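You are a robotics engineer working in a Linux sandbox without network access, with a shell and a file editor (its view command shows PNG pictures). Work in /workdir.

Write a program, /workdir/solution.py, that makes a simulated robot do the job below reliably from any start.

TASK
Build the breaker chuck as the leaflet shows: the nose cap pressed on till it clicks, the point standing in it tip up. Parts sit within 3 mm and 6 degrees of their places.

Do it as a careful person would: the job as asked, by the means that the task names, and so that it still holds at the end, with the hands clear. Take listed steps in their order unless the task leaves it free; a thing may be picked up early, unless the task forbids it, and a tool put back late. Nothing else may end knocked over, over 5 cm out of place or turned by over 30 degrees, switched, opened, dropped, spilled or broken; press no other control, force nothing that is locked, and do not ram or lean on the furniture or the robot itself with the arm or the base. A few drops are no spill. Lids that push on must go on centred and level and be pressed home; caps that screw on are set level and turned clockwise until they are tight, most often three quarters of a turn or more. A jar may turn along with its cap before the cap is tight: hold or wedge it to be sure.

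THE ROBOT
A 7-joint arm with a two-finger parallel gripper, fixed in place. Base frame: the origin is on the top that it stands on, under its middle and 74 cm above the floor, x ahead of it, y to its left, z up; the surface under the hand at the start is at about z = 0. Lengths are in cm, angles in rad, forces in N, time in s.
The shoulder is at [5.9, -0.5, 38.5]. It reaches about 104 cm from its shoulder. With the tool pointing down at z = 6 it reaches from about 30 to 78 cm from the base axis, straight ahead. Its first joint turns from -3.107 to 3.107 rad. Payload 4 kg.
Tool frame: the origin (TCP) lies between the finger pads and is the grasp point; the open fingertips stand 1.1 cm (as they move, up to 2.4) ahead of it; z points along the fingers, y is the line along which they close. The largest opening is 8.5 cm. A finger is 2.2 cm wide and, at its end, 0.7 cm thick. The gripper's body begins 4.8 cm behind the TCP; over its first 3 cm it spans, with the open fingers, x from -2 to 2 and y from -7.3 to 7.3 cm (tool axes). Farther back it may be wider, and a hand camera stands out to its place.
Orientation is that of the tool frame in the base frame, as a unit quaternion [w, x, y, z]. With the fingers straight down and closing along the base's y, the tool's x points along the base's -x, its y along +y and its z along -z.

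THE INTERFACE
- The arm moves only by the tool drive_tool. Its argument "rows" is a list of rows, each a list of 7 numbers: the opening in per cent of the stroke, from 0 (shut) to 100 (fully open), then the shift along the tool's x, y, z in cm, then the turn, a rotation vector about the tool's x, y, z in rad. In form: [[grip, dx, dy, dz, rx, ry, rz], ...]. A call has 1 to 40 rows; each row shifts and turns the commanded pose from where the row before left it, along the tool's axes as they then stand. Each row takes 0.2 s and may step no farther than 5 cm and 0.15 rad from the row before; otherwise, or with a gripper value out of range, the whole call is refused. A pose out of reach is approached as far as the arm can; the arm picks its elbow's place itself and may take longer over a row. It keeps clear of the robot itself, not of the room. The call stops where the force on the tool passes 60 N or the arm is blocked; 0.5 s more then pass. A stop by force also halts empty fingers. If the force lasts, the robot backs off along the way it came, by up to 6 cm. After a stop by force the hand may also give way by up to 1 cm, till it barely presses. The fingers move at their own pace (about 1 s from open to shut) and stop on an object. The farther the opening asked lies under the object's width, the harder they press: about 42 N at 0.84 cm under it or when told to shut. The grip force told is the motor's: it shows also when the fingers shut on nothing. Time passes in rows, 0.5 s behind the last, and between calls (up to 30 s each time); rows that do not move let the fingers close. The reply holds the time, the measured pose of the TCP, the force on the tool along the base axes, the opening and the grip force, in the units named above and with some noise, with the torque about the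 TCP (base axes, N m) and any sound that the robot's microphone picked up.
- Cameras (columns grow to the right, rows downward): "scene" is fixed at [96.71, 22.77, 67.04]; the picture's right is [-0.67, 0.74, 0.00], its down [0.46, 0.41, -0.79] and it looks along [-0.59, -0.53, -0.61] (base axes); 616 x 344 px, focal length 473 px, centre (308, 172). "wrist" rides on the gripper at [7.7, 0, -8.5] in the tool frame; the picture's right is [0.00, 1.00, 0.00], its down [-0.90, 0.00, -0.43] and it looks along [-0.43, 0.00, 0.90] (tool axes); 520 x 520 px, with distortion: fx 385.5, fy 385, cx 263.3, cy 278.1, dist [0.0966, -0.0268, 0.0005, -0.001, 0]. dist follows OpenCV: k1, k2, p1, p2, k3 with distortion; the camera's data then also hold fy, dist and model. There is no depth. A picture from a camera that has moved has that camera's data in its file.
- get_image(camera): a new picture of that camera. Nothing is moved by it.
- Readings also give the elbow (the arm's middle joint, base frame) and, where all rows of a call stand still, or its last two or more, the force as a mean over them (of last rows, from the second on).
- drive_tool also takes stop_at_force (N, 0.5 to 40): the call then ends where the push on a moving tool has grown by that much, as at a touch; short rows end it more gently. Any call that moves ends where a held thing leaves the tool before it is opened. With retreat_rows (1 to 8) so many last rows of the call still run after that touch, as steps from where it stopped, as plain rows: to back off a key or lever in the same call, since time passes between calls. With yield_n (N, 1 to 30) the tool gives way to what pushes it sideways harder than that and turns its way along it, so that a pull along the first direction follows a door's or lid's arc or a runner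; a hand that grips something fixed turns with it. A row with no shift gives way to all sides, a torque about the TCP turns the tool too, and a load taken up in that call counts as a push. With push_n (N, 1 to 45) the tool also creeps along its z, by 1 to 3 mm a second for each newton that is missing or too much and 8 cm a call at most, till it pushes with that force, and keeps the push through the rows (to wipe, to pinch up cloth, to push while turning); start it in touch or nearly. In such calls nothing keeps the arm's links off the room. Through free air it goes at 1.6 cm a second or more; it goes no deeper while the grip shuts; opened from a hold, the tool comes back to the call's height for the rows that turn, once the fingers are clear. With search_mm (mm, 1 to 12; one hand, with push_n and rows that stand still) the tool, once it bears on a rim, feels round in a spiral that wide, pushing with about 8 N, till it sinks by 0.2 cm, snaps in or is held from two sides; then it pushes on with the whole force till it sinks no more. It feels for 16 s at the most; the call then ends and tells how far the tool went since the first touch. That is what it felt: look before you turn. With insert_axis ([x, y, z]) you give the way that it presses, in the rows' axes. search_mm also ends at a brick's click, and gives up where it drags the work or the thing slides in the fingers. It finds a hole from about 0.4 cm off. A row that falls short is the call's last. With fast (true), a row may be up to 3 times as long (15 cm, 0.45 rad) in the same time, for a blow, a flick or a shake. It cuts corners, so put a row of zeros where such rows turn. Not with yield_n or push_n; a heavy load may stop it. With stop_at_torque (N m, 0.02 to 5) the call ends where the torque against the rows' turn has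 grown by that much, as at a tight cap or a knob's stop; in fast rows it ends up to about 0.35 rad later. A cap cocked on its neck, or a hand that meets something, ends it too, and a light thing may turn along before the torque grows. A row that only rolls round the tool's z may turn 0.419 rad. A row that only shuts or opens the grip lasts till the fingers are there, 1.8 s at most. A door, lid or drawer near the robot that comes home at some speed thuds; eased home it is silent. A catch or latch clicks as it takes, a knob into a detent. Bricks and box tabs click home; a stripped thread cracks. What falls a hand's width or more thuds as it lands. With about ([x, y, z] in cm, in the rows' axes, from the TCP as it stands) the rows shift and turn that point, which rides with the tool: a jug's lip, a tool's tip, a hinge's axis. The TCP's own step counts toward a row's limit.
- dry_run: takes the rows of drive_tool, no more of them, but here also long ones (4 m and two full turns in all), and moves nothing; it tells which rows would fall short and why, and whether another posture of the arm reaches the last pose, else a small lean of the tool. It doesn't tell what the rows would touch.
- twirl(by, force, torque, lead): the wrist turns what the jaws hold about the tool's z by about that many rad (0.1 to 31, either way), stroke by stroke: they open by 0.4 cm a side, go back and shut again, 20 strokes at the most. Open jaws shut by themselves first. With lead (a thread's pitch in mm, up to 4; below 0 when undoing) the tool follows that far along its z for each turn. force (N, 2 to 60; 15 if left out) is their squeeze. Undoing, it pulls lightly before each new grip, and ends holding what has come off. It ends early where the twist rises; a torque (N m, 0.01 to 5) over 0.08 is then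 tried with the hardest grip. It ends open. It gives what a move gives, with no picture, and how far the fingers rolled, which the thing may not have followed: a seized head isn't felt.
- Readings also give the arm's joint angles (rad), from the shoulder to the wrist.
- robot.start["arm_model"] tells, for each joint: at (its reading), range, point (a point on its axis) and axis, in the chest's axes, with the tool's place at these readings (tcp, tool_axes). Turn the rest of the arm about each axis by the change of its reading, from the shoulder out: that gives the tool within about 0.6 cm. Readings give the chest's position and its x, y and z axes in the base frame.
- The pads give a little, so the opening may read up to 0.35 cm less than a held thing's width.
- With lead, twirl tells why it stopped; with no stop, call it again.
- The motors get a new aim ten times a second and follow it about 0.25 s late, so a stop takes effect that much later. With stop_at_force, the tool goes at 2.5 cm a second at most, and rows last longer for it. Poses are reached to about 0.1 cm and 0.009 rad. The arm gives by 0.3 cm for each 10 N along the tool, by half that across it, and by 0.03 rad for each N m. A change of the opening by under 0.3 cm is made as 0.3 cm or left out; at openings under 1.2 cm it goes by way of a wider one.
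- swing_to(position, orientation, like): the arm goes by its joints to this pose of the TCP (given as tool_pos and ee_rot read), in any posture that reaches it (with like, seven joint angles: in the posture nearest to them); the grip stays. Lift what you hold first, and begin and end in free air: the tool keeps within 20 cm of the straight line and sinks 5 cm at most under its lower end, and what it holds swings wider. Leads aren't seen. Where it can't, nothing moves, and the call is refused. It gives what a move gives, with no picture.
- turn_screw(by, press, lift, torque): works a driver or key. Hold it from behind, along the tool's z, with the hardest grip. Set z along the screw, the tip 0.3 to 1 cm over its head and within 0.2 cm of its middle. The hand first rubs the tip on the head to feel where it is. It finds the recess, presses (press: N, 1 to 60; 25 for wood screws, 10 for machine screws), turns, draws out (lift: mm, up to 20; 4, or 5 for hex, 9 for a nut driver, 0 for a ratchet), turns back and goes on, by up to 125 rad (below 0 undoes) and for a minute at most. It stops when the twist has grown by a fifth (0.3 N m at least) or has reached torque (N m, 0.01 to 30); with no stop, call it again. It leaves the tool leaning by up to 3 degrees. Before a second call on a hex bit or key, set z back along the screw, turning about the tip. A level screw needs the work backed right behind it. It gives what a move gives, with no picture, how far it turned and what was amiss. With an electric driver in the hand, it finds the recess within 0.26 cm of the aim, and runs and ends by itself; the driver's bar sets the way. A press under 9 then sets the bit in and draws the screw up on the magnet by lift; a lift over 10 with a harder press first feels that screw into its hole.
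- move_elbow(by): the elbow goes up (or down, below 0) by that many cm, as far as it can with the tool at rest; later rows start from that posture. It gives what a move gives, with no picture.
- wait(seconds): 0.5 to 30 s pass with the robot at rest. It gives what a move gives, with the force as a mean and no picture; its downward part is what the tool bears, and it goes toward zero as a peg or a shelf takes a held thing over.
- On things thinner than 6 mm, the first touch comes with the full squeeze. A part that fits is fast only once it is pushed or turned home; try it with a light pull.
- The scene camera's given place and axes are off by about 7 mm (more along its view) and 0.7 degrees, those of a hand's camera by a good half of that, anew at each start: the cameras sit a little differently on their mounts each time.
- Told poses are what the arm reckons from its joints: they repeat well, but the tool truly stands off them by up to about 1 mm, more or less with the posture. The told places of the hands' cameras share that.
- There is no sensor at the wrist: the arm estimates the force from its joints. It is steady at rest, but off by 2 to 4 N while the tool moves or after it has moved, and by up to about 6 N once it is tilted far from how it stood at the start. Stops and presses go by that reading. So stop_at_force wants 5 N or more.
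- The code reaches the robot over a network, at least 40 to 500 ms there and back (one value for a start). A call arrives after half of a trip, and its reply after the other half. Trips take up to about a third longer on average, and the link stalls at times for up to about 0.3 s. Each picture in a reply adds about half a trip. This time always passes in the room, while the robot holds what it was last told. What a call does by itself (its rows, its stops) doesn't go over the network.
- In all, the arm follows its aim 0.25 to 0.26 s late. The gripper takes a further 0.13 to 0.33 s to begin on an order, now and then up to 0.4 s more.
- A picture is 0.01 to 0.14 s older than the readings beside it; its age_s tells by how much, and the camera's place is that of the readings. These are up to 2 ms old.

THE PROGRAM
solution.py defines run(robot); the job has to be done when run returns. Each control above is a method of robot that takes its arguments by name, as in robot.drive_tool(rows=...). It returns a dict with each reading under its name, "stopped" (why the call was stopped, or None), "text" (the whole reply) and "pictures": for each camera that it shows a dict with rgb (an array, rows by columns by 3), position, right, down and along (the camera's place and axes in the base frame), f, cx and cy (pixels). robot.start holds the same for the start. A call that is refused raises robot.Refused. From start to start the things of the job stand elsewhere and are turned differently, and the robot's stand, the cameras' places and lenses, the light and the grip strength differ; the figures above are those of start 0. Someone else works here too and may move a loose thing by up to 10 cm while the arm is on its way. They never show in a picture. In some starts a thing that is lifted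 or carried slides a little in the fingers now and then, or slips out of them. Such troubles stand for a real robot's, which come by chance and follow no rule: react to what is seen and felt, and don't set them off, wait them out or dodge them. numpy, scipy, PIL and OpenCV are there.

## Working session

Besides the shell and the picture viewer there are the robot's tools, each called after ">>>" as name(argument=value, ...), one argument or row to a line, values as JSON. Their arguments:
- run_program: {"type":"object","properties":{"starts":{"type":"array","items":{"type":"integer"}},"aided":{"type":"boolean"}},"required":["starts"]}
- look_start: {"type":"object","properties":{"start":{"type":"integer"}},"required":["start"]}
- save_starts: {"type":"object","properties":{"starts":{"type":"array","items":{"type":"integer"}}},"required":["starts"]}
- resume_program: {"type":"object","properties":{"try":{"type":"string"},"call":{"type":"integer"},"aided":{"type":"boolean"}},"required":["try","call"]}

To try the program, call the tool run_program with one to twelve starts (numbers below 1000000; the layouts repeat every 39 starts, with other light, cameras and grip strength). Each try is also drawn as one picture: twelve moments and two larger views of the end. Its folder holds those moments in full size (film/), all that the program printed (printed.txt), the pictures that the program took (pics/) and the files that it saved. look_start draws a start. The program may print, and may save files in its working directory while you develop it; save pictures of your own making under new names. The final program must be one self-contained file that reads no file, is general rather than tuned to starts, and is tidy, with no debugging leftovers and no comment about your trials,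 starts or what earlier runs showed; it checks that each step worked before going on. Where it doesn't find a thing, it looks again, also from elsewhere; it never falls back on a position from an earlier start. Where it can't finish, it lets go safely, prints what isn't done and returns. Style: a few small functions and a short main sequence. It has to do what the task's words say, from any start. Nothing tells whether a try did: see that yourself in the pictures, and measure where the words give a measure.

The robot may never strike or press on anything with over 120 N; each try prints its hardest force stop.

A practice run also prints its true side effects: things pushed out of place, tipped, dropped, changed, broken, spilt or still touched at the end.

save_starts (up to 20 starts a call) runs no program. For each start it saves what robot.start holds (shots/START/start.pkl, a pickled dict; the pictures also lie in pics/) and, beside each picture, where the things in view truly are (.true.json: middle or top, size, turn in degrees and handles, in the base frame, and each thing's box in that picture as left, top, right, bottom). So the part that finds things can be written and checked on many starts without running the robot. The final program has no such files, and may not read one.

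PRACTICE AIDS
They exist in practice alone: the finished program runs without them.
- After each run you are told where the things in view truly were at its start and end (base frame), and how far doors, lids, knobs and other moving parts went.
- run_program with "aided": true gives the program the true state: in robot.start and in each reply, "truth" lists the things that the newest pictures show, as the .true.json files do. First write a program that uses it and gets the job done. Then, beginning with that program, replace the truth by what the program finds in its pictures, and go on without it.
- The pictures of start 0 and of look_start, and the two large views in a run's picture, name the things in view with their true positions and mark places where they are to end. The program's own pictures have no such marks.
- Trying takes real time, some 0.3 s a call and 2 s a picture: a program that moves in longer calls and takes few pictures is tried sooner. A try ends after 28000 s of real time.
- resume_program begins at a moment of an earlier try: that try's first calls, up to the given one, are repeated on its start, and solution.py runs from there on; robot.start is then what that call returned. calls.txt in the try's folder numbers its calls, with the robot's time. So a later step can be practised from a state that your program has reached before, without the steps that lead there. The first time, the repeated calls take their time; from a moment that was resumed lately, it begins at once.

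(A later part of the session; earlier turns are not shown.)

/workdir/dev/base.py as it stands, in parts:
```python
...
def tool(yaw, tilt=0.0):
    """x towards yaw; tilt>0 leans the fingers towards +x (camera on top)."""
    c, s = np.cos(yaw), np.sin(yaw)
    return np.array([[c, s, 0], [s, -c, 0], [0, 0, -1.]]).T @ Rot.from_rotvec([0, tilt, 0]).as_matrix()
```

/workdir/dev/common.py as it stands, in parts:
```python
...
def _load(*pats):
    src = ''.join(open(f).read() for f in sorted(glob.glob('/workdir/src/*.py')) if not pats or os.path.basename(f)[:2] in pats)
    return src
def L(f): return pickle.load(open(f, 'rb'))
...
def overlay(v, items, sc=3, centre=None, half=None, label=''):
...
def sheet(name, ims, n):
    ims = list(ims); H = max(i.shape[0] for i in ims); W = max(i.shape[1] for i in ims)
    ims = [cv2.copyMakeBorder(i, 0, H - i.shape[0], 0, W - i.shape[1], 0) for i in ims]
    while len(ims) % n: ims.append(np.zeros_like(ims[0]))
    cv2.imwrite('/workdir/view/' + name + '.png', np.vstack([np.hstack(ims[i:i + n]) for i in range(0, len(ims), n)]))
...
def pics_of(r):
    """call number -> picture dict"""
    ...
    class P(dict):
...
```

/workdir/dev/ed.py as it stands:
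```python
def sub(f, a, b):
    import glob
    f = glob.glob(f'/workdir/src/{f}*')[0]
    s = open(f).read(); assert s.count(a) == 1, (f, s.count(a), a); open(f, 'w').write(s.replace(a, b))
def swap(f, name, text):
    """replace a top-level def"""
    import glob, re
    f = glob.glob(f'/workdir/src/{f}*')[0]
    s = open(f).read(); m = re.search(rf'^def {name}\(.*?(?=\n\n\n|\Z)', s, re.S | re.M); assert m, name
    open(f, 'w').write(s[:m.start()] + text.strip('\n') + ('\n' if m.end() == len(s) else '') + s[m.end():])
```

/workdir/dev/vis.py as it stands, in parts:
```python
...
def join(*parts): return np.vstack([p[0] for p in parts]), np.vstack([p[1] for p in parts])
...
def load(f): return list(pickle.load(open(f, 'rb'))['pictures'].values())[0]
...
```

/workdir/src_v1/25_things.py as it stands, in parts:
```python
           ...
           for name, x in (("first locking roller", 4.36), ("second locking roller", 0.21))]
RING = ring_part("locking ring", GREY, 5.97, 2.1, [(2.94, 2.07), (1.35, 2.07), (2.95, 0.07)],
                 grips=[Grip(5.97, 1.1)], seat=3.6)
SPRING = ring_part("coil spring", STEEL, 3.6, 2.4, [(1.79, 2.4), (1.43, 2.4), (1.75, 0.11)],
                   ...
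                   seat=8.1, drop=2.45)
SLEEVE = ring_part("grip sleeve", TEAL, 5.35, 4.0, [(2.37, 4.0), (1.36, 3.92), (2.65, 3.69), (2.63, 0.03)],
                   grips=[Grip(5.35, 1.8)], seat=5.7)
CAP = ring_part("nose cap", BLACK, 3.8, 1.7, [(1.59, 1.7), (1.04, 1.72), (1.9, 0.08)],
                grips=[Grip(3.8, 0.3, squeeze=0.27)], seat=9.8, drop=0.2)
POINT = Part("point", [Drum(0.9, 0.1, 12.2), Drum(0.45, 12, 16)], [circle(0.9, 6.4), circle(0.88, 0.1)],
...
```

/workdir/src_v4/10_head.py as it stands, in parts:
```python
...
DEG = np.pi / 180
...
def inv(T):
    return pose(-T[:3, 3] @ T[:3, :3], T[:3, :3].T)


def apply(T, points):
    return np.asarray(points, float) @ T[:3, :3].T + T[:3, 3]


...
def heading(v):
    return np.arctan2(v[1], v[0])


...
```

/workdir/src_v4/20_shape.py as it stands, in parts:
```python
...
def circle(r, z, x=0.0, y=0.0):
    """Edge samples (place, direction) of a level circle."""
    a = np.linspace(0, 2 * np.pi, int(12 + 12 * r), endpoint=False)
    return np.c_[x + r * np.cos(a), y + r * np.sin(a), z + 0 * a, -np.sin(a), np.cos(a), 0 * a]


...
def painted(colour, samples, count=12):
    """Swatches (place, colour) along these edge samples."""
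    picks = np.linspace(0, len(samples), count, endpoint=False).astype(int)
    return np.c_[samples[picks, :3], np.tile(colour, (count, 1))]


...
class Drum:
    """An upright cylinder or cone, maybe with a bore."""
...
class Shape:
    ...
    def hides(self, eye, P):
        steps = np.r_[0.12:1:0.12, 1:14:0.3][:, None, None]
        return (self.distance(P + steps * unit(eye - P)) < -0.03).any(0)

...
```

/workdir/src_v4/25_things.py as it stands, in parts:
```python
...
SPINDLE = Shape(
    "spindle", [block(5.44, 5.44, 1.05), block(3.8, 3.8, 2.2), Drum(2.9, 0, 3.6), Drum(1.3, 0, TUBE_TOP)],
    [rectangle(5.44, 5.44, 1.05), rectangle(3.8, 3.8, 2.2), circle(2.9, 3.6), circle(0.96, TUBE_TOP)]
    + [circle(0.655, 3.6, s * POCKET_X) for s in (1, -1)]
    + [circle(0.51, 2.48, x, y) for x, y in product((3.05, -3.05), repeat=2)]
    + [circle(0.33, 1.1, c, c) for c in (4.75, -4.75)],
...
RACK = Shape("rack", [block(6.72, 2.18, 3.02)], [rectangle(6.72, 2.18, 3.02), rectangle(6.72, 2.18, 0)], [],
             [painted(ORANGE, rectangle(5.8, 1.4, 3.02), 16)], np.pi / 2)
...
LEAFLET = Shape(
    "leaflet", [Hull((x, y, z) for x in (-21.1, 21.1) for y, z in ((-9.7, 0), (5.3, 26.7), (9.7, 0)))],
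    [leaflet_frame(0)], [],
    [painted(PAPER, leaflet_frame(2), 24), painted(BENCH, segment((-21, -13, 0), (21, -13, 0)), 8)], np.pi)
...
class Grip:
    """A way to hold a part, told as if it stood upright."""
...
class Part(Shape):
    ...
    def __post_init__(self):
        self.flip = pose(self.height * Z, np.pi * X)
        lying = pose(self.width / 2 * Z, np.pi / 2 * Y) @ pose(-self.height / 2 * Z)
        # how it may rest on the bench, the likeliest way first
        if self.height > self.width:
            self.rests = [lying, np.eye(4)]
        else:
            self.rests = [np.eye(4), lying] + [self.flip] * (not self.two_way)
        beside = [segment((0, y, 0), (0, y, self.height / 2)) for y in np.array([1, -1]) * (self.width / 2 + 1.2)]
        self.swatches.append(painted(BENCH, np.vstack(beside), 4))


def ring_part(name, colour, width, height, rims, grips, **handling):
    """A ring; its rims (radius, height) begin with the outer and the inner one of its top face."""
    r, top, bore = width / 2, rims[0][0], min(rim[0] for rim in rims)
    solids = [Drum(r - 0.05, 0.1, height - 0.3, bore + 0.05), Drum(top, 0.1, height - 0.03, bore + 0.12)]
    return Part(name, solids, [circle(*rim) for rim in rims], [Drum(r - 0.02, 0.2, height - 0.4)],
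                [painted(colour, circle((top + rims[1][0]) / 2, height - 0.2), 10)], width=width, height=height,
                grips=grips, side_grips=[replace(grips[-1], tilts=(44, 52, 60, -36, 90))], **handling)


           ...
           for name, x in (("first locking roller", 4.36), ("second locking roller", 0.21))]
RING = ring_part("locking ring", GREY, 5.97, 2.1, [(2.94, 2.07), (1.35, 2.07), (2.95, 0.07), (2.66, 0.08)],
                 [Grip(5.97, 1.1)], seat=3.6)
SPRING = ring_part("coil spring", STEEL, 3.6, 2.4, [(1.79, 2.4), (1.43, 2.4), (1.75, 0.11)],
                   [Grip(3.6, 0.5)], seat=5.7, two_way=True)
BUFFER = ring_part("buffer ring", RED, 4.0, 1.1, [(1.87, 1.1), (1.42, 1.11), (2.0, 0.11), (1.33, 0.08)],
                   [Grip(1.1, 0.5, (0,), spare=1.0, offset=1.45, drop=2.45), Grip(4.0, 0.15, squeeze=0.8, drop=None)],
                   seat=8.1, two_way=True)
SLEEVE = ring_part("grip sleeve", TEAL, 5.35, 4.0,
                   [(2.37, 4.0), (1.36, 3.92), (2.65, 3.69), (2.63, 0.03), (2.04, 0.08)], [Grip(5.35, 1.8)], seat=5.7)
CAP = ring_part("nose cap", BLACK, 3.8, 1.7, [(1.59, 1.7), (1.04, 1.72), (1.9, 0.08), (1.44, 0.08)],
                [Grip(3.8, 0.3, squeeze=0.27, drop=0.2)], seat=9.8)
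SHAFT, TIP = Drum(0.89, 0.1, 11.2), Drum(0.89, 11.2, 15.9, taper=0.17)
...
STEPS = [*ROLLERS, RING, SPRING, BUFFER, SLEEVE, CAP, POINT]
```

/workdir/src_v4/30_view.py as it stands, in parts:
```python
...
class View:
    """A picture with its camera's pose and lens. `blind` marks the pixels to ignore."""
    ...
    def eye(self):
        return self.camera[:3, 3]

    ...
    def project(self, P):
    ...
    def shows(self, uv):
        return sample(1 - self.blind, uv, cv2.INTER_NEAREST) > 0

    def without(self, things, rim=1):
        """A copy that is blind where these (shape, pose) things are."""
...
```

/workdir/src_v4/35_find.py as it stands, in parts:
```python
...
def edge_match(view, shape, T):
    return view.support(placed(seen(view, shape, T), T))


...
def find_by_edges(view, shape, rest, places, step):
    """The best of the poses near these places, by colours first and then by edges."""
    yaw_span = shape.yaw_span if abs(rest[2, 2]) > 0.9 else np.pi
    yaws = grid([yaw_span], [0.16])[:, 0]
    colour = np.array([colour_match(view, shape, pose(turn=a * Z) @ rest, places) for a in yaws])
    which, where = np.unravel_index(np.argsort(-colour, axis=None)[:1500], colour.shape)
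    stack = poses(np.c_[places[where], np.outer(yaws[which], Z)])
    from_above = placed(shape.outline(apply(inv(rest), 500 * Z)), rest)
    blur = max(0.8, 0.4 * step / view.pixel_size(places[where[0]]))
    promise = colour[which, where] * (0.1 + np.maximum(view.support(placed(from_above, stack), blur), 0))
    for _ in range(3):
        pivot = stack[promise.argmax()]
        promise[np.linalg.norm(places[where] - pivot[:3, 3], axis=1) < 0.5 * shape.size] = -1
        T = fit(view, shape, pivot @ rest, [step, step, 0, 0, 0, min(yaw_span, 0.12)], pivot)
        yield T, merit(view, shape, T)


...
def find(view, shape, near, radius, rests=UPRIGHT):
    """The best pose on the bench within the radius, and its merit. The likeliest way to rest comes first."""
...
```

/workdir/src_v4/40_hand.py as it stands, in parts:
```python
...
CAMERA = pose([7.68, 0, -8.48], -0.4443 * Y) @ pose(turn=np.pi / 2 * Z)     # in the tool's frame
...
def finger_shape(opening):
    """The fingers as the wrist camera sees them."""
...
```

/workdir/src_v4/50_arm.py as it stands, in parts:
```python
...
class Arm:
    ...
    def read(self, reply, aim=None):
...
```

View /workdir/view/b.png

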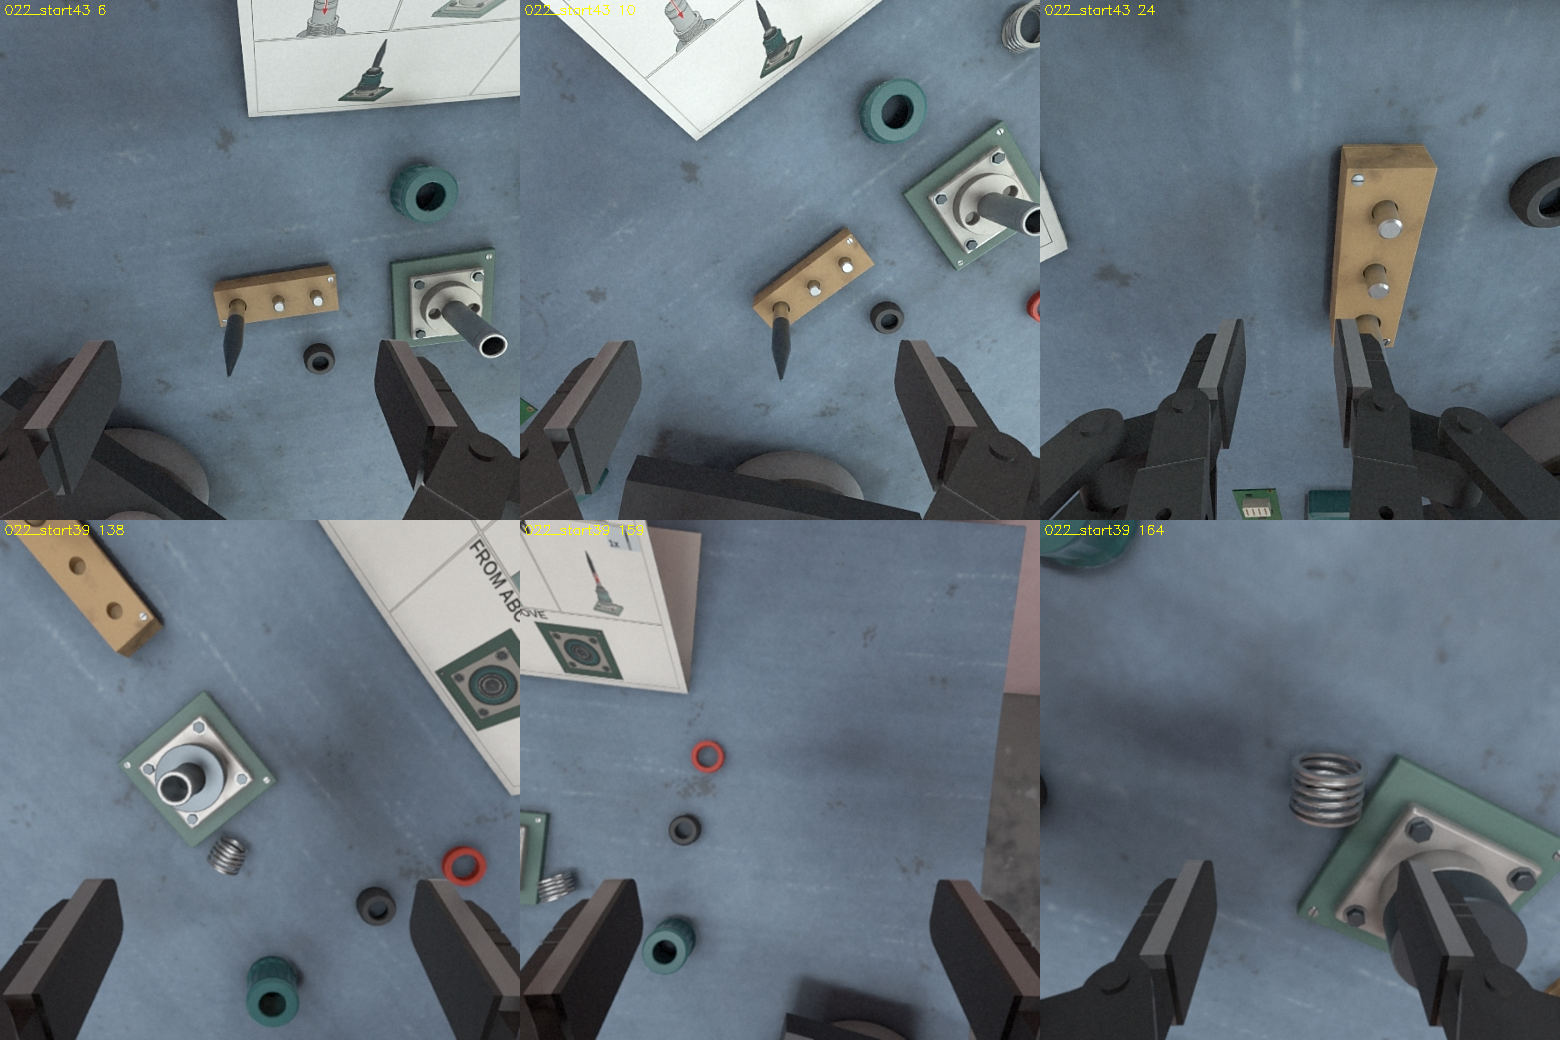

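View /workdir/view/a.png

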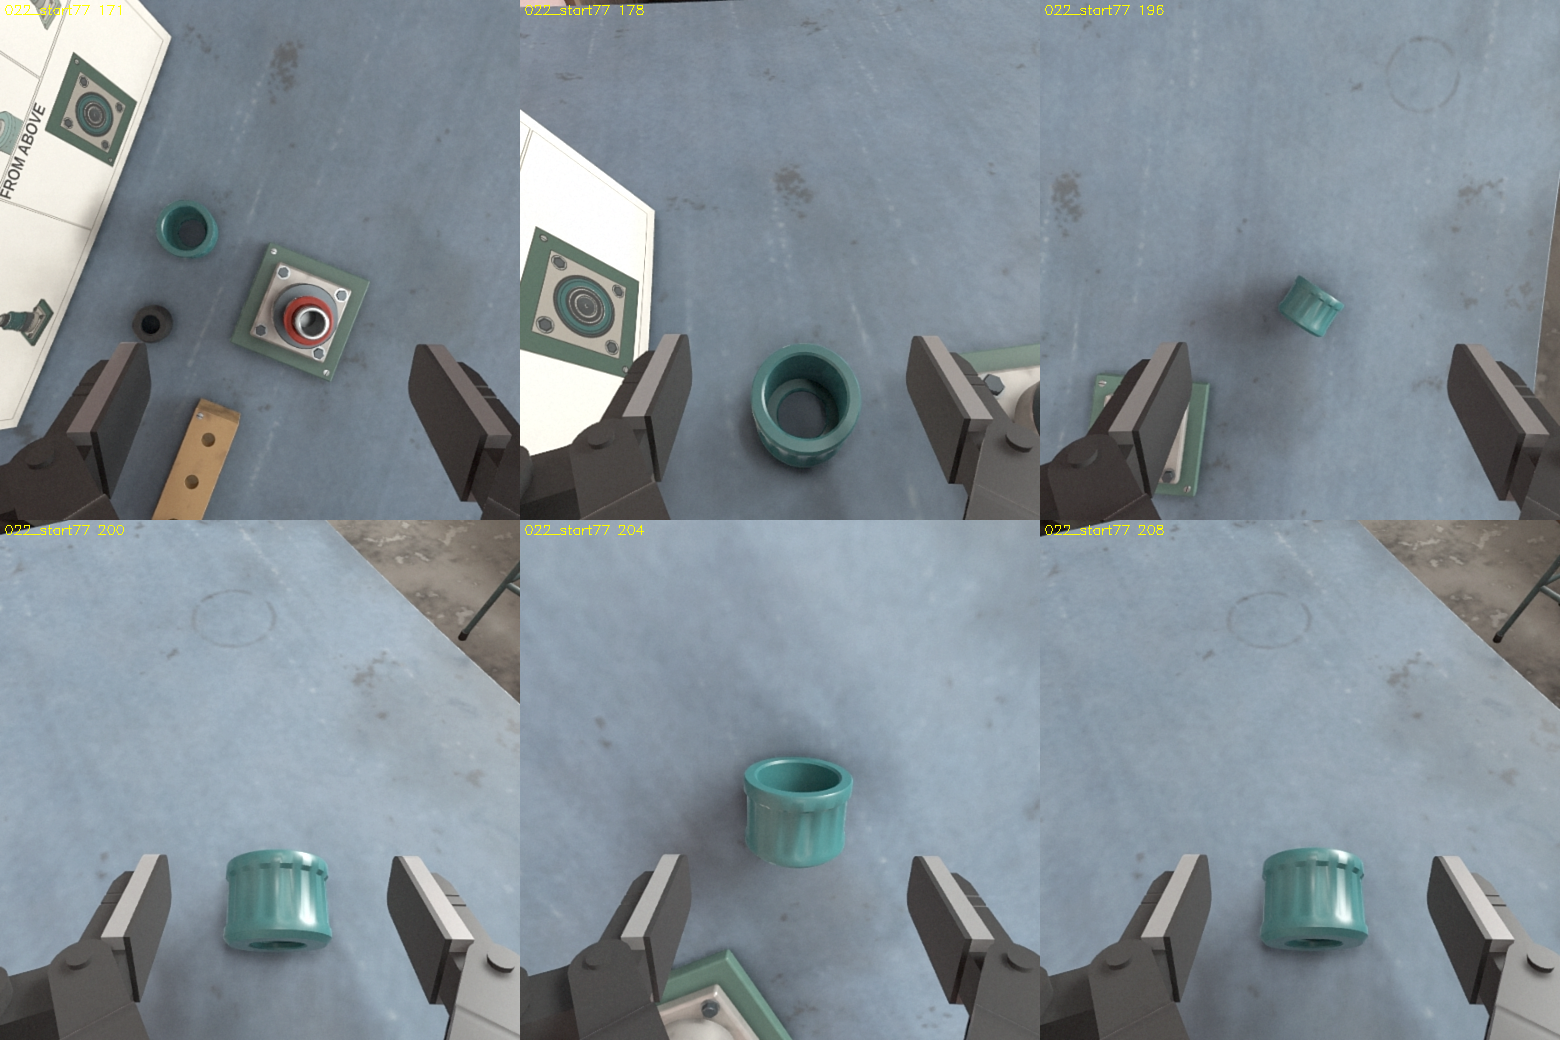

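```bash
cd /workdir && ls dev; cat dev/f4.py dev/s11.py dev/s12.py | cut -c1-220; python - <<'E'
import pickle,glob
for d in sorted(glob.glob('runs/013_*')):
    R=pickle.load(open(d+'/records.pkl','rb'))
    F=[r for r in R if r['kind']=='fallen']
    print(d,len(F), {k:(v if k not in('truth',) else '...') for k,v in F[0].items() if k not in ('tool','mount','where')} if F else '')
print(F[0]['truth'][0])
E
```

```text
base.py
build.py
c1.py
col.py
common.py
crop.py
devtail.py
dims.py
e1.py
e2.py
e3.py
e4.py
e5.py
ed.py
f1.py
f2.py
f3.py
f4.py
f5.py
f6.py
f7.py
fix0.npy
h1.py
h2.py
h3.py
h4.py
h5.py
lay.py
looks.pkl
m1.py
m2.py
m3.py
m4.py
mont.py
plate.py
pv.py
s1.py
s10.py
s11.py
s12.py
s2.py
s3.py
s4.py
s5.py
s6.py
s7.py
s8.py
s9.py
sheet.py
slides.py
stats.py
t1.py
t2.py
t3.py
t4.py
v1.py
vis.py
x1.py
x2.py
x3.py
x4.py
x5.py
from common import *
exec(_load()); exec(open('dev/devtail.py').read().split('#EXPERIMENT')[0])
things = {t.name: t for t in [SPINDLE, RACK, LEAFLET, *STEPS]}
ims=[]
for d in sorted(glob.glob('runs/013_*')):
    R=[r for r in L(d+'/records.pkl') if r['kind']=='fallen']; P=pics_of(d)
    for r in R:
        if r['part']=='all': continue
        part=things[r['part']]
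        if sys.argv[1] not in part.name: continue
        v=View(P[r['n']]); v.camera=r['tool']@r['mount']
        v=v.without([(finger_shape(r['width']),r['tool'])]+[(things[k],T) for k,T in r['where'].items() if k!=part.name])
        key={'point':'breaker point'}.get(part.name,' '.join(part.name.split()[-2:]))
        ts=[t for t in r['truth'] if key in t['name'] and t['centre'][2]<2.5 and t['centre'][2]>0]
        ts=[t for t in ts if v.shows(v.project(np.array([t['centre']])))[0]]
        out=[]
        for rest in part.rests:
            t0=time.process_time(); q,T=find(v,part,v.eye,45,[rest]); c=apply(T,part.height/2*Z)
            t=min(ts,key=lambda t:np.linalg.norm(c-t['centre'])) if ts else None
            out.append(f"{q:.2f} y{(heading(T[:3,2])/DEG-(t['yaw'] if t else 0))%360:.0f} d{np.linalg.norm((c-t['centre'])[:2]) if t else -1:5.2f} {time.process_time()-t0:.1f}s")
        print(d[-7:],r['n'],f"h{v.eye[2]:.0f}",[t['tilt'] for t in ts],' | '.join(out),flush=True)
from common import *
import re, collections
exec(_load()); exec(open('dev/devtail.py').read().split('#EXPERIMENT')[0])
things = {t.name: t for t in [SPINDLE, RACK, LEAFLET, *STEPS]}; RINGS = STEPS[2:7]
if not os.path.exists('dev/looks.pkl'):
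    D = []
    for d in sorted(glob.glob('runs/014_*') + glob.glob('runs/015_*')):
        if d.endswith('014_start1'): continue
        P = pics_of(d); st = [r for r in L(d + '/records.pkl') if r['kind'] == 'state'][0]; done = set()
        def wrist(n, w):
            v = View(P[n]); tool = v.camera @ inv(CAMERA); return P[n], tool @ st['mount'], [(finger_shape(w), tool)]
        def add(kind, p, cam, mask, items, span):
            v = View(p); v.camera = v.camera if cam is None else cam; v = v.without(mask)
            items = [(t.name, fit(v, t, T, [span, span, 0, 0, 0, 0])) for t, T in items if in_sight(v, t, T)]
            D.append((d[5:], kind, p, v.camera, v.blind, [(k, T) for k, T in items if edge_match(v, things[k], T) > .45]))
        items = [(things[k], T) for k, T in st['where'].items() if things[k] not in (*ROLLERS, POINT)]
        add('over', *wrist(P.calls[0], 8.5), items, .8)
        add('scene', L(f'shots/{d.split("start")[1]}/start.pkl')['pictures']['scene'], None, [], items, 2.5)
        for l in open(d + '/log.txt'):
            m = re.match(r'\[(\d+)\] close ([a-z ]+) ([\d.]+) \[(.*)\] ([\d.]+)', l)
            if not m or float(m[5]) > 1 or m[2] in done or things[m[2]].in_rack: continue
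            done.add(m[2]); part = things[m[2]]
            add('close', *wrist(int(m[1]), min(part.grips[0].width + part.grips[0].spare, 8.5)), [(part, pose(np.array(m[4].split(), float)))], .3)
    pickle.dump(D, open('dev/looks.pkl', 'wb'))
A = collections.defaultdict(list); C = collections.defaultdict(list)
for d, kind, p, cam, blind, items in L('dev/looks.pkl'):
    v = View(p); v.camera, v.blind = cam, blind
    for k, T in items:
        t = things[k]; cols = [np.median(sample(v.colour, v.project(apply(T, s[:, :3]))), 0) for s in t.swatches]
        A[k, kind].append([merit(v, t, T), *np.concatenate(cols)])
        if t in RINGS and 'rival' in sys.argv:
            for o in RINGS:
                if o is not t: C[o.name, k].append(find(v, o, T[:3, 3], 2, o.rests).merit)
for k, rows in sorted(A.items()):
    a = np.array(rows); print(f'{k[0][:12]:12} {k[1]:5} {len(a):2} merit', np.percentile(a[:, 0], [0, 20, 50]), 'colour', np.median(a[:, 1:], 0), '+-', a[:, 1:].std(0))
for k, v in sorted(C.items()): print(k, np.percentile(v, [50, 90, 100]))
from common import *
exec(_load())
note = record = lambda *a, **k: None
things = {t.name: t for t in [SPINDLE, RACK, LEAFLET, *STEPS]}
ims = []
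for d in sorted(sum((glob.glob(a) for a in sys.argv[2:]), [])):
    P = pics_of(d); done = set()
    for r in L(d + '/records.pkl'):
        if r['kind'] == 'check' and sys.argv[1] in r['part'] and (r['part'], r['n']) not in done:
            done.add((r['part'], r['n'])); part = things[r['part']]; sp = r['where']['spindle']; where = {SPINDLE: sp}
            v = View(P[r['n']]); v.camera = r['tool'] @ r['mount']; v = v.without([(finger_shape(r['width']), r['tool'])])
            c = apply(r['seat'], part.height / 2 * Z)
            s = seat_match(v, where, part, r['seat'])
            ims.append(overlay(v, [], 2, c, 130, f"{d[-7:]} {r['n']} {s:.2f} c{colour_match(v, replace(part, swatches=part.swatches[:1]) if 0 else part, r['seat']):.2f}"))
sheet('a', ims[:24], 6)
runs/013_start0 22 {'kind': 'fallen', 'n': 36, 'truth': '...', 'part': 'first locking roller', 'width': 8.51}
runs/013_start1 22 {'kind': 'fallen', 'n': 49, 'truth': '...', 'part': 'second locking roller', 'width': 8.52}
runs/013_start12 25 {'kind': 'fallen', 'n': 34, 'truth': '...', 'part': 'first locking roller', 'width': 8.52}
runs/013_start20 19 {'kind': 'fallen', 'n': 46, 'truth': '...', 'part': 'second locking roller', 'width': 8.51}
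runs/013_start6 16 {'kind': 'fallen', 'n': 50, 'truth': '...', 'part': 'second locking roller', 'width': 8.52}
{'name': 'locking roller', 'centre': [49.2, 6.8, 0.6], 'size': [1.2, 1.2, 2.8], 'yaw': -21.0, 'tilt': 90, 'foot_top_z': [-0.1, 1.3]}
```

```bash
cd /workdir && cat > dev/g1.py <<'E'
"""collects labelled pictures of fallen parts -> dev/fallen.pkl"""
from common import *
exec(_load()); note = record = lambda *a, **k: None
things = {t.name: t for t in [SPINDLE, RACK, LEAFLET, *STEPS]}
D = []
for d in sorted(glob.glob('runs/013_*')):
    R=[r for r in L(d+'/records.pkl') if r['kind']=='fallen']; P=pics_of(d)
    for r in R:
        if r['part']=='all': continue
        part=things[r['part']]
        v=View(P[r['n']]); v.camera=r['tool']@r['mount']
        v=v.without([(finger_shape(r['width']),r['tool'])]+[(things[k],T) for k,T in r['where'].items() if k!=part.name])
        key={'point':'breaker point'}.get(part.name,' '.join(part.name.split()[-2:]))
        ts=[t for t in r['truth'] if key in t['name'] and 0<t['centre'][2]<3 and v.shows(v.project(np.array([t['centre']])))[0]]
        for t in ts[-1:]: D.append((f"{d[5:]} {r['n']}", part.name, P[r['n']], v.camera, v.blind, t))
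pickle.dump(D, open('dev/fallen.pkl','wb'))
for x in D: print(x[0], x[1][-6:], x[5]['centre'][2], x[5]['tilt'], x[5]['yaw'], round(x[3][2,3]), end=' | ')
E
python dev/g1.py
```

```text
013_start0 36 roller 0.6 90 -126.0 32 | 013_start0 38 roller 0.6 90 -151.0 17 | 013_start0 41 roller 0.6 90 -151.0 16 | 013_start0 63 roller 0.6 90 -151.0 32 | 013_start0 65 roller 0.6 90 4.0 17 | 013_start0 68 roller 0.6 90 4.0 16 | 013_start0 86 point 0.9 90 -76.0 32 | 013_start0 88 point 0.9 90 -76.0 16 | 013_start0 91 point 0.9 90 -76.0 16 | 013_start0 130 sleeve 2.0 180 -165.0 32 | 013_start0 132 sleeve 2.0 180 -165.0 17 | 013_start0 159 se cap 2.0 53 98.0 32 | 013_start0 161 se cap 2.0 53 98.0 17 | 013_start0 164 se cap 2.0 53 98.0 16 | 013_start1 49 roller 0.6 90 -157.0 32 | 013_start1 51 roller 0.6 90 24.0 16 | 013_start1 54 roller 0.6 90 24.0 16 | 013_start1 73 point 0.9 90 46.0 32 | 013_start1 75 point 0.9 90 46.0 17 | 013_start1 77 point 0.9 90 46.0 16 | 013_start1 99 g ring 1.1 180 16.0 32 | 013_start1 101 g ring 1.1 180 16.0 17 | 013_start1 103 g ring 1.1 180 16.0 16 | 013_start1 122 sleeve 2.0 180 -82.0 32 | 013_start1 124 sleeve 2.0 180 -82.0 17 | 013_start1 127 sleeve 2.0 180 -82.0 16 | 013_start1 149 se cap 1.9 90 0.0 32 | 013_start1 174 spring 1.8 90 3.0 32 | 013_start1 176 spring 1.8 90 3.0 17 | 013_start1 179 spring 1.8 90 3.0 16 | 013_start12 34 roller 0.6 90 55.0 31 | 013_start12 36 roller 0.6 90 55.0 16 | 013_start12 39 roller 0.6 90 55.0 16 | 013_start12 57 roller 0.6 90 55.0 31 | 013_start12 59 roller 0.6 90 -143.0 17 | 013_start12 62 roller 0.6 90 -143.0 16 | 013_start12 79 point 0.9 90 -105.0 31 | 013_start12 104 g ring 1.1 180 -144.0 32 | 013_start12 106 g ring 1.1 180 -144.0 16 | 013_start12 109 g ring 1.1 180 -144.0 16 | 013_start12 133 sleeve 2.0 180 -110.0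 32 | 013_start12 135 sleeve 2.0 180 -110.0 16 | 013_start12 138 sleeve 2.0 180 -54.0 16 | 013_start12 156 se cap 0.9 180 46.0 32 | 013_start12 158 se cap 0.9 180 46.0 16 | 013_start12 161 se cap 0.9 180 46.0 16 | 013_start12 183 spring 1.2 0 60.0 31 | 013_start12 185 spring 1.2 0 60.0 16 | 013_start12 188 spring 1.2 0 60.0 16 | 013_start20 46 roller 0.6 90 -133.0 32 | 013_start20 48 roller 0.6 90 -106.0 17 | 013_start20 51 roller 0.6 90 -133.0 16 | 013_start20 69 point 0.9 90 -1.0 32 | 013_start20 71 point 0.9 90 -1.0 17 | 013_start20 74 point 0.9 90 -1.0 16 | 013_start20 94 g ring 1.1 180 88.0 32 | 013_start20 96 g ring 1.1 180 88.0 17 | 013_start20 99 g ring 1.1 180 88.0 16 | 013_start20 121 sleeve 2.0 180 -125.0 32 | 013_start20 123 sleeve 2.0 180 -125.0 17 | 013_start20 125 sleeve 2.0 180 170.0 16 | 013_start20 147 se cap 0.9 0 168.0 32 | 013_start20 151 se cap 0.9 0 168.0 16 | 013_start6 50 roller 0.6 90 -142.0 31 | 013_start6 52 roller 0.6 90 -21.0 16 | 013_start6 55 roller 0.6 90 -21.0 16 | 013_start6 73 point 0.9 90 -59.0 32 | 013_start6 126 se cap 0.9 0 -102.0 32 | 013_start6 131 se cap 0.9 0 -102.0 16 | 013_start6 153 spring 1.2 0 -56.0 31 | 013_start6 155 spring 1.2 0 -56.0 16 | 013_start6 158 spring 1.2 0 -56.0 16 | 
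```

```bash
cd /workdir && cat > dev/g2.py <<'E'
from common import *
exec(_load()); note = record = lambda *a, **k: None
things = {t.name: t for t in [SPINDLE, RACK, LEAFLET, *STEPS]}
ims=[]
for lab,name,p,cam,blind,t in L('dev/fallen.pkl'):
    if lab in sys.argv[1:]:
        v=View(p); v.camera=cam
        ims.append(overlay(v,[],2,t['centre'],150,lab))
P=pics_of('runs/022_start77')
for n,c in ((184,(45.98,33.41,2)),(200,(61.5,7.1,2.7)),(204,(61.5,7.1,2.7))):
    ims.append(overlay(View(P[n]),[],2,c,150,str(n)))
sheet('a',ims,5)
E
python dev/g2.py "013_start1 101" "013_start1 103" "013_start12 106" "013_start12 109" "013_start12 158" "013_start12 161" "013_start0 161" "013_start1 176" "013_start1 179" "013_start1 124" "013_start1 127" "013_start1 99"
```

```text
(no output)
```

View /workdir/view/a.png

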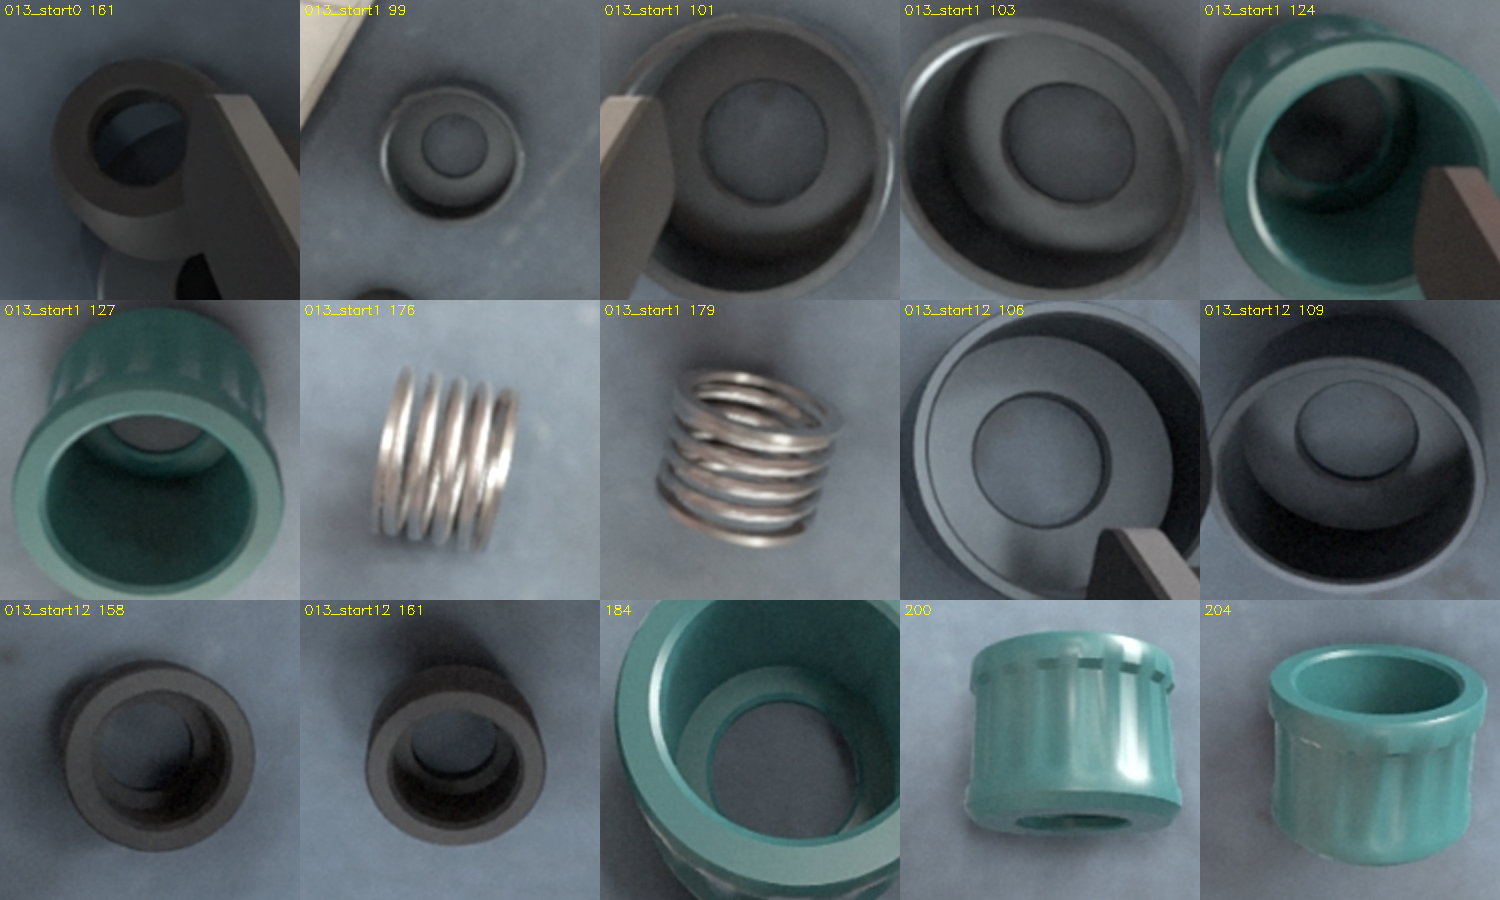

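```bash
cd /workdir && python - <<'E'
exec(open('/workdir/dev/ed.py').read())
swap('25','ring_part','''
def ring_part(name, colour, width, height, rims, grips, hollow=0.0, **handling):
    """A ring, or a cup with this hollow under a thin lid.

    Its rims (radius, height) begin with the outer and the inner one of its top face.
    """
    r, top, bore = width / 2, rims[0][0], min(rim[0] for rim in rims)
    lid = height - 0.4
    rims = rims + ([(hollow, 0.08), (hollow, lid), (bore, lid)] if hollow else [])
    solids = [Drum(r - 0.05, 0.1, height - 0.3, max(bore, hollow) + 0.05),
              Drum(top, lid + 0.05, height - 0.03, bore + 0.12)]
    return Part(name, solids, [circle(*rim) for rim in rims], [Drum(r - 0.02, 0.2, lid)],
                [painted(colour, circle((top + rims[1][0]) / 2, height - 0.2), 10)], width=width, height=height,
                grips=grips, side_grips=[replace(grips[-1], tilts=(44, 52, 60, -36, 90))], two_way=not hollow,
                **handling)
''')
sub('25','''[(2.94, 2.07), (1.35, 2.07), (2.95, 0.07), (2.66, 0.08)],
                 [Grip(5.97, 1.1)], seat=3.6)''','''[(2.94, 2.07), (1.35, 2.07), (2.95, 0.07)],
                 [Grip(5.97, 1.1)], hollow=2.66, seat=3.6)''')
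sub('25','seat=5.7, two_way=True)','seat=5.7)')
sub('25','seat=8.1, two_way=True)','seat=8.1)')
sub('25','''5.35, 4.0,
                   [(2.37, 4.0), (1.36, 3.92), (2.65, 3.69), (2.63, 0.03), (2.04, 0.08)], [Grip(5.35, 1.8)], seat=5.7)''','''5.35, 4.0, [(2.37, 4.0), (1.36, 3.92), (2.65, 3.69), (2.63, 0.03)],
                   [Grip(5.35, 1.8)], hollow=2.04, seat=5.7)''')
sub('25','''(1.9, 0.08), (1.44, 0.08)],
                [Grip(3.8, 0.3, squeeze=0.27, drop=0.2)], seat=9.8)''','''(1.9, 0.08)],
                [Grip(3.8, 0.3, squeeze=0.27, drop=0.2)], hollow=1.44, seat=9.8)''')
sub('25','''        if self.height > self.width:
            self.rests = [lying, np.eye(4)]
        else:
            self.rests = [np.eye(4), lying] + [self.flip] * (not self.two_way)
''','''        self.rests = [rest @ end for rest in (np.eye(4), lying) for end in [np.eye(4), self.flip][:2 - self.two_way]]
''')
sub('20','np.r_[0.12:1:0.12, 1:14:0.3]','np.r_[0.12:4:0.12, 4:14:0.3]')
sub('35','else np.pi\n','else np.pi / 2\n')
E
cat > dev/g3.py <<'E'
from common import *
exec(_load()); note = record = lambda *a, **k: None
things = {t.name: t for t in [SPINDLE, RACK, LEAFLET, *STEPS]}
def show(lab, v, part, c, tilt, extra=''):
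    out=[]
    for rest in part.rests:
        q,T=find(v,part,np.array(c),8,[rest])
        if T is None: out.append('-'); continue
        m=apply(T,part.height/2*Z); out.append(f"{q:.2f} (e{edge_match(v,part,T):.2f} d{np.linalg.norm((m-c)[:2]):.1f})"+(f" y{heading(T[:3,2])/DEG:.0f}" if abs(T[2,2])<.5 else ''))
    print(f'{lab:20}',part.name[-6:],f"h{v.eye[2]:.0f} tilt {tilt} {extra}",' | '.join(out),flush=True)
for lab,name,p,cam,blind,t in L('dev/fallen.pkl'):
    if any(k in name for k in sys.argv[1:]):
        v=View(p); v.camera,v.blind=cam,blind
        show(lab,v,things[name],t['centre'],t['tilt'],t['yaw'])
P=pics_of('runs/022_start77'); st=[r for r in L('runs/022_start77/records.pkl') if r['kind']=='state'][0]
if 'sleeve' in sys.argv:
  for n,c,tilt in ((171,(45.98,33.41,2),180),(178,(45.98,33.41,2),180),(196,(61.5,7.1,2.7),90),(200,(61.5,7.1,2.7),90),(204,(61.5,7.1,2.7),90),(208,(61.5,7.1,2.7),90)):
    v=View(P[n]); tool=v.camera@inv(CAMERA); v.camera=tool@st['mount']; show(str(n),v.without([(finger_shape(7.35),tool)]),SLEEVE,c,tilt)
E
python dev/g3.py "g ring" sleeve cap spring
```

```text
013_start0 130       sleeve h32 tilt 180 -165.0 0.34 (e0.20 d1.1) | 0.63 (e0.69 d0.1) | 0.42 (e0.26 d0.2) y-61 | 0.47 (e0.30 d0.7) y106
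013_start0 132       sleeve h17 tilt 180 -165.0 0.33 (e0.36 d0.0) | 0.78 (e0.76 d0.1) | 0.41 (e0.25 d0.6) y68 | 0.39 (e0.21 d0.5) y-170
013_start0 159       se cap h32 tilt 53 98.0 0.57 (e0.39 d0.2) | 0.58 (e0.40 d0.3) | 0.52 (e0.35 d0.6) y-14 | 0.51 (e0.37 d2.9) y111
013_start0 161       se cap h17 tilt 53 98.0 0.58 (e0.39 d0.1) | 0.51 (e0.31 d0.6) | 0.51 (e0.38 d5.5) y-97 | 0.48 (e0.39 d5.4) y-101
013_start0 164       se cap h16 tilt 53 98.0 0.35 (e0.17 d0.5) | 0.36 (e0.17 d0.9) | 0.49 (e0.28 d0.6) y-16 | 0.56 (e0.33 d0.9) y150
013_start1 99        g ring h32 tilt 180 16.0 0.77 (e0.67 d0.5) | 0.78 (e0.67 d0.1) | 0.49 (e0.42 d6.2) y-87 | 0.42 (e0.22 d4.4) y95
013_start1 101       g ring h17 tilt 180 16.0 0.42 (e0.37 d0.5) | 0.58 (e0.48 d0.1) | 0.36 (e0.15 d2.5) y-61 | 0.44 (e0.23 d2.2) y-107
013_start1 103       g ring h16 tilt 180 16.0 0.48 (e0.41 d0.6) | 0.68 (e0.59 d0.1) | 0.47 (e0.32 d4.9) y-75 | 0.38 (e0.21 d4.3) y107
013_start1 122       sleeve h32 tilt 180 -82.0 0.40 (e0.52 d0.5) | 0.57 (e0.71 d0.0) | 0.42 (e0.26 d0.4) y-23 | 0.46 (e0.32 d0.4) y140
013_start1 124       sleeve h17 tilt 180 -82.0 0.36 (e0.32 d0.8) | 0.48 (e0.60 d0.2) | 0.31 (e0.13 d4.0) y-44 | 0.41 (e0.28 d0.5) y156
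013_start1 127       sleeve h16 tilt 180 -82.0 0.34 (e0.32 d0.6) | 0.51 (e0.65 d0.1) | 0.31 (e0.17 d0.7) y89 | 0.32 (e0.18 d0.7) y86
013_start1 149       se cap h32 tilt 90 0.0 0.37 (e0.21 d0.9) | 0.33 (e0.20 d0.4) | 0.73 (e0.55 d0.2) y-89 | 0.73 (e0.55 d0.2) y-89
013_start1 174       spring h32 tilt 90 3.0 0.29 (e0.18 d0.3) | 0.52 (e0.39 d1.0) y-83
013_start1 176       spring h17 tilt 90 3.0 0.25 (e0.13 d1.9) | 0.54 (e0.46 d1.2) y94
013_start1 179       spring h16 tilt 90 3.0 0.41 (e0.31 d0.2) | 0.53 (e0.43 d0.2) y92
013_start12 104      g ring h32 tilt 180 -144.0 0.75 (e0.73 d0.3) | 0.75 (e0.76 d0.1) | 0.39 (e0.19 d2.0) y62 | 0.40 (e0.22 d3.5) y162
013_start12 106      g ring h16 tilt 180 -144.0 0.58 (e0.48 d0.4) | 0.77 (e0.79 d0.1) | 0.40 (e0.20 d1.5) y-65 | 0.42 (e0.22 d3.7) y-138
013_start12 109      g ring h16 tilt 180 -144.0 0.38 (e0.32 d1.4) | 0.62 (e0.71 d0.1) | 0.56 (e0.41 d3.6) y-8 | 0.40 (e0.22 d3.9) y-164
013_start12 133      sleeve h32 tilt 180 -110.0 0.46 (e0.68 d0.5) | 0.50 (e0.76 d0.1) | 0.35 (e0.23 d4.1) y4 | 0.39 (e0.38 d0.4) y-175
013_start12 135      sleeve h16 tilt 180 -110.0 0.28 (e0.42 d0.7) | 0.53 (e0.72 d0.1) | 0.35 (e0.29 d0.8) y-43 | 0.31 (e0.18 d4.0) y-125
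013_start12 138      sleeve h16 tilt 180 -54.0 0.26 (e0.26 d0.5) | 0.40 (e0.57 d0.1) | 0.46 (e0.33 d0.3) y72 | 0.42 (e0.32 d0.8) y82
013_start12 156      se cap h32 tilt 180 46.0 0.64 (e0.57 d0.3) | 0.68 (e0.69 d0.0) | 0.45 (e0.25 d2.4) y12 | 0.45 (e0.26 d2.2) y-170
013_start12 158      se cap h16 tilt 180 46.0 0.58 (e0.41 d0.4) | 0.57 (e0.49 d0.0) | 0.43 (e0.23 d0.7) y61 | 0.41 (e0.21 d1.3) y-108
013_start12 161      se cap h16 tilt 180 46.0 0.44 (e0.40 d0.2) | 0.58 (e0.65 d0.1) | 0.43 (e0.29 d0.3) y-80 | 0.45 (e0.30 d0.3) y-82
013_start12 183      spring h31 tilt 0 60.0 0.59 (e0.91 d0.1) | 0.71 (e0.77 d7.5) y-83
013_start12 185      spring h16 tilt 0 60.0 0.53 (e0.83 d0.2) | 0.55 (e0.45 d7.5) y-78
013_start12 188      spring h16 tilt 0 60.0 0.80 (e0.77 d0.2) | 0.55 (e0.47 d7.6) y-76
013_start20 94       g ring h32 tilt 180 88.0 0.80 (e0.70 d0.4) | 0.84 (e0.77 d0.1) | 0.41 (e0.22 d2.9) y95 | 0.40 (e0.21 d2.9) y98
013_start20 96       g ring h17 tilt 180 88.0 0.59 (e0.47 d0.5) | 0.75 (e0.72 d0.1) | 0.41 (e0.23 d2.1) y20 | 0.36 (e0.16 d1.9) y138
013_start20 99       g ring h16 tilt 180 88.0 0.37 (e0.43 d0.1) | 0.50 (e0.65 d0.1) | 0.40 (e0.20 d3.1) y76 | 0.42 (e0.21 d4.5) y-164
013_start20 121      sleeve h32 tilt 180 -125.0 0.53 (e0.38 d0.6) | 0.55 (e0.58 d0.1) | 0.43 (e0.24 d4.0) y-73 | 0.48 (e0.29 d0.1) y107
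013_start20 123      sleeve h17 tilt 180 -125.0 0.40 (e0.25 d0.7) | 0.52 (e0.62 d0.1) | 0.35 (e0.15 d4.0) y32 | 0.32 (e0.18 d0.9) y-101
013_start20 125      sleeve h16 tilt 180 170.0 0.34 (e0.29 d0.7) | 0.54 (e0.64 d0.0) | 0.34 (e0.17 d0.5) y89 | 0.44 (e0.25 d0.6) y155
013_start20 147      se cap h32 tilt 0 168.0 0.74 (e0.67 d0.0) | 0.60 (e0.44 d0.4) | 0.48 (e0.32 d1.3) y15 | 0.40 (e0.22 d2.5) y-91
013_start20 151      se cap h16 tilt 0 168.0 0.67 (e0.59 d0.2) | 0.56 (e0.36 d0.5) | 0.52 (e0.36 d2.3) y-83 | 0.47 (e0.29 d2.5) y-91
013_start6 126       se cap h32 tilt 0 -102.0 0.81 (e0.69 d0.1) | 0.74 (e0.56 d0.3) | 0.40 (e0.18 d1.7) y-54 | 0.41 (e0.19 d1.8) y169
013_start6 131       se cap h16 tilt 0 -102.0 0.70 (e0.54 d0.1) | 0.38 (e0.28 d1.2) | 0.51 (e0.28 d1.1) y-99 | 0.48 (e0.26 d0.3) y89
013_start6 153       spring h31 tilt 0 -56.0 0.85 (e0.81 d0.1) | 0.47 (e0.37 d0.2) y-60
013_start6 155       spring h16 tilt 0 -56.0 0.87 (e0.82 d0.0) | 0.51 (e0.32 d0.9) y71
013_start6 158       spring h16 tilt 0 -56.0 0.76 (e0.89 d0.1) | 0.44 (e0.36 d0.7) y26
171                  sleeve h40 tilt 180  0.52 (e0.49 d0.8) | 0.61 (e0.61 d0.1) | 0.46 (e0.27 d0.7) y-40 | 0.42 (e0.30 d0.5) y171
178                  sleeve h23 tilt 180  0.40 (e0.41 d0.6) | 0.60 (e0.72 d0.1) | 0.43 (e0.33 d0.3) y75 | 0.44 (e0.27 d0.3) y86
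196                  sleeve h40 tilt 90  0.40 (e0.21 d0.1) | 0.48 (e0.27 d0.1) | 0.57 (e0.46 d0.1) y-18 | 0.74 (e0.62 d0.1) y162
200                  sleeve h23 tilt 90  0.37 (e0.19 d0.6) | 0.35 (e0.15 d0.7) | 0.49 (e0.37 d0.4) y-18 | 0.33 (e0.21 d0.4) y-108
204                  sleeve h21 tilt 90  0.31 (e0.14 d0.4) | 0.25 (e0.13 d1.0) | 0.33 (e0.13 d3.2) y-66 | 0.69 (e0.65 d0.1) y161
208                  sleeve h23 tilt 90  0.35 (e0.17 d0.7) | 0.34 (e0.14 d1.2) | 0.49 (e0.37 d0.4) y-18 | 0.40 (e0.23 d0.6) y-104
```

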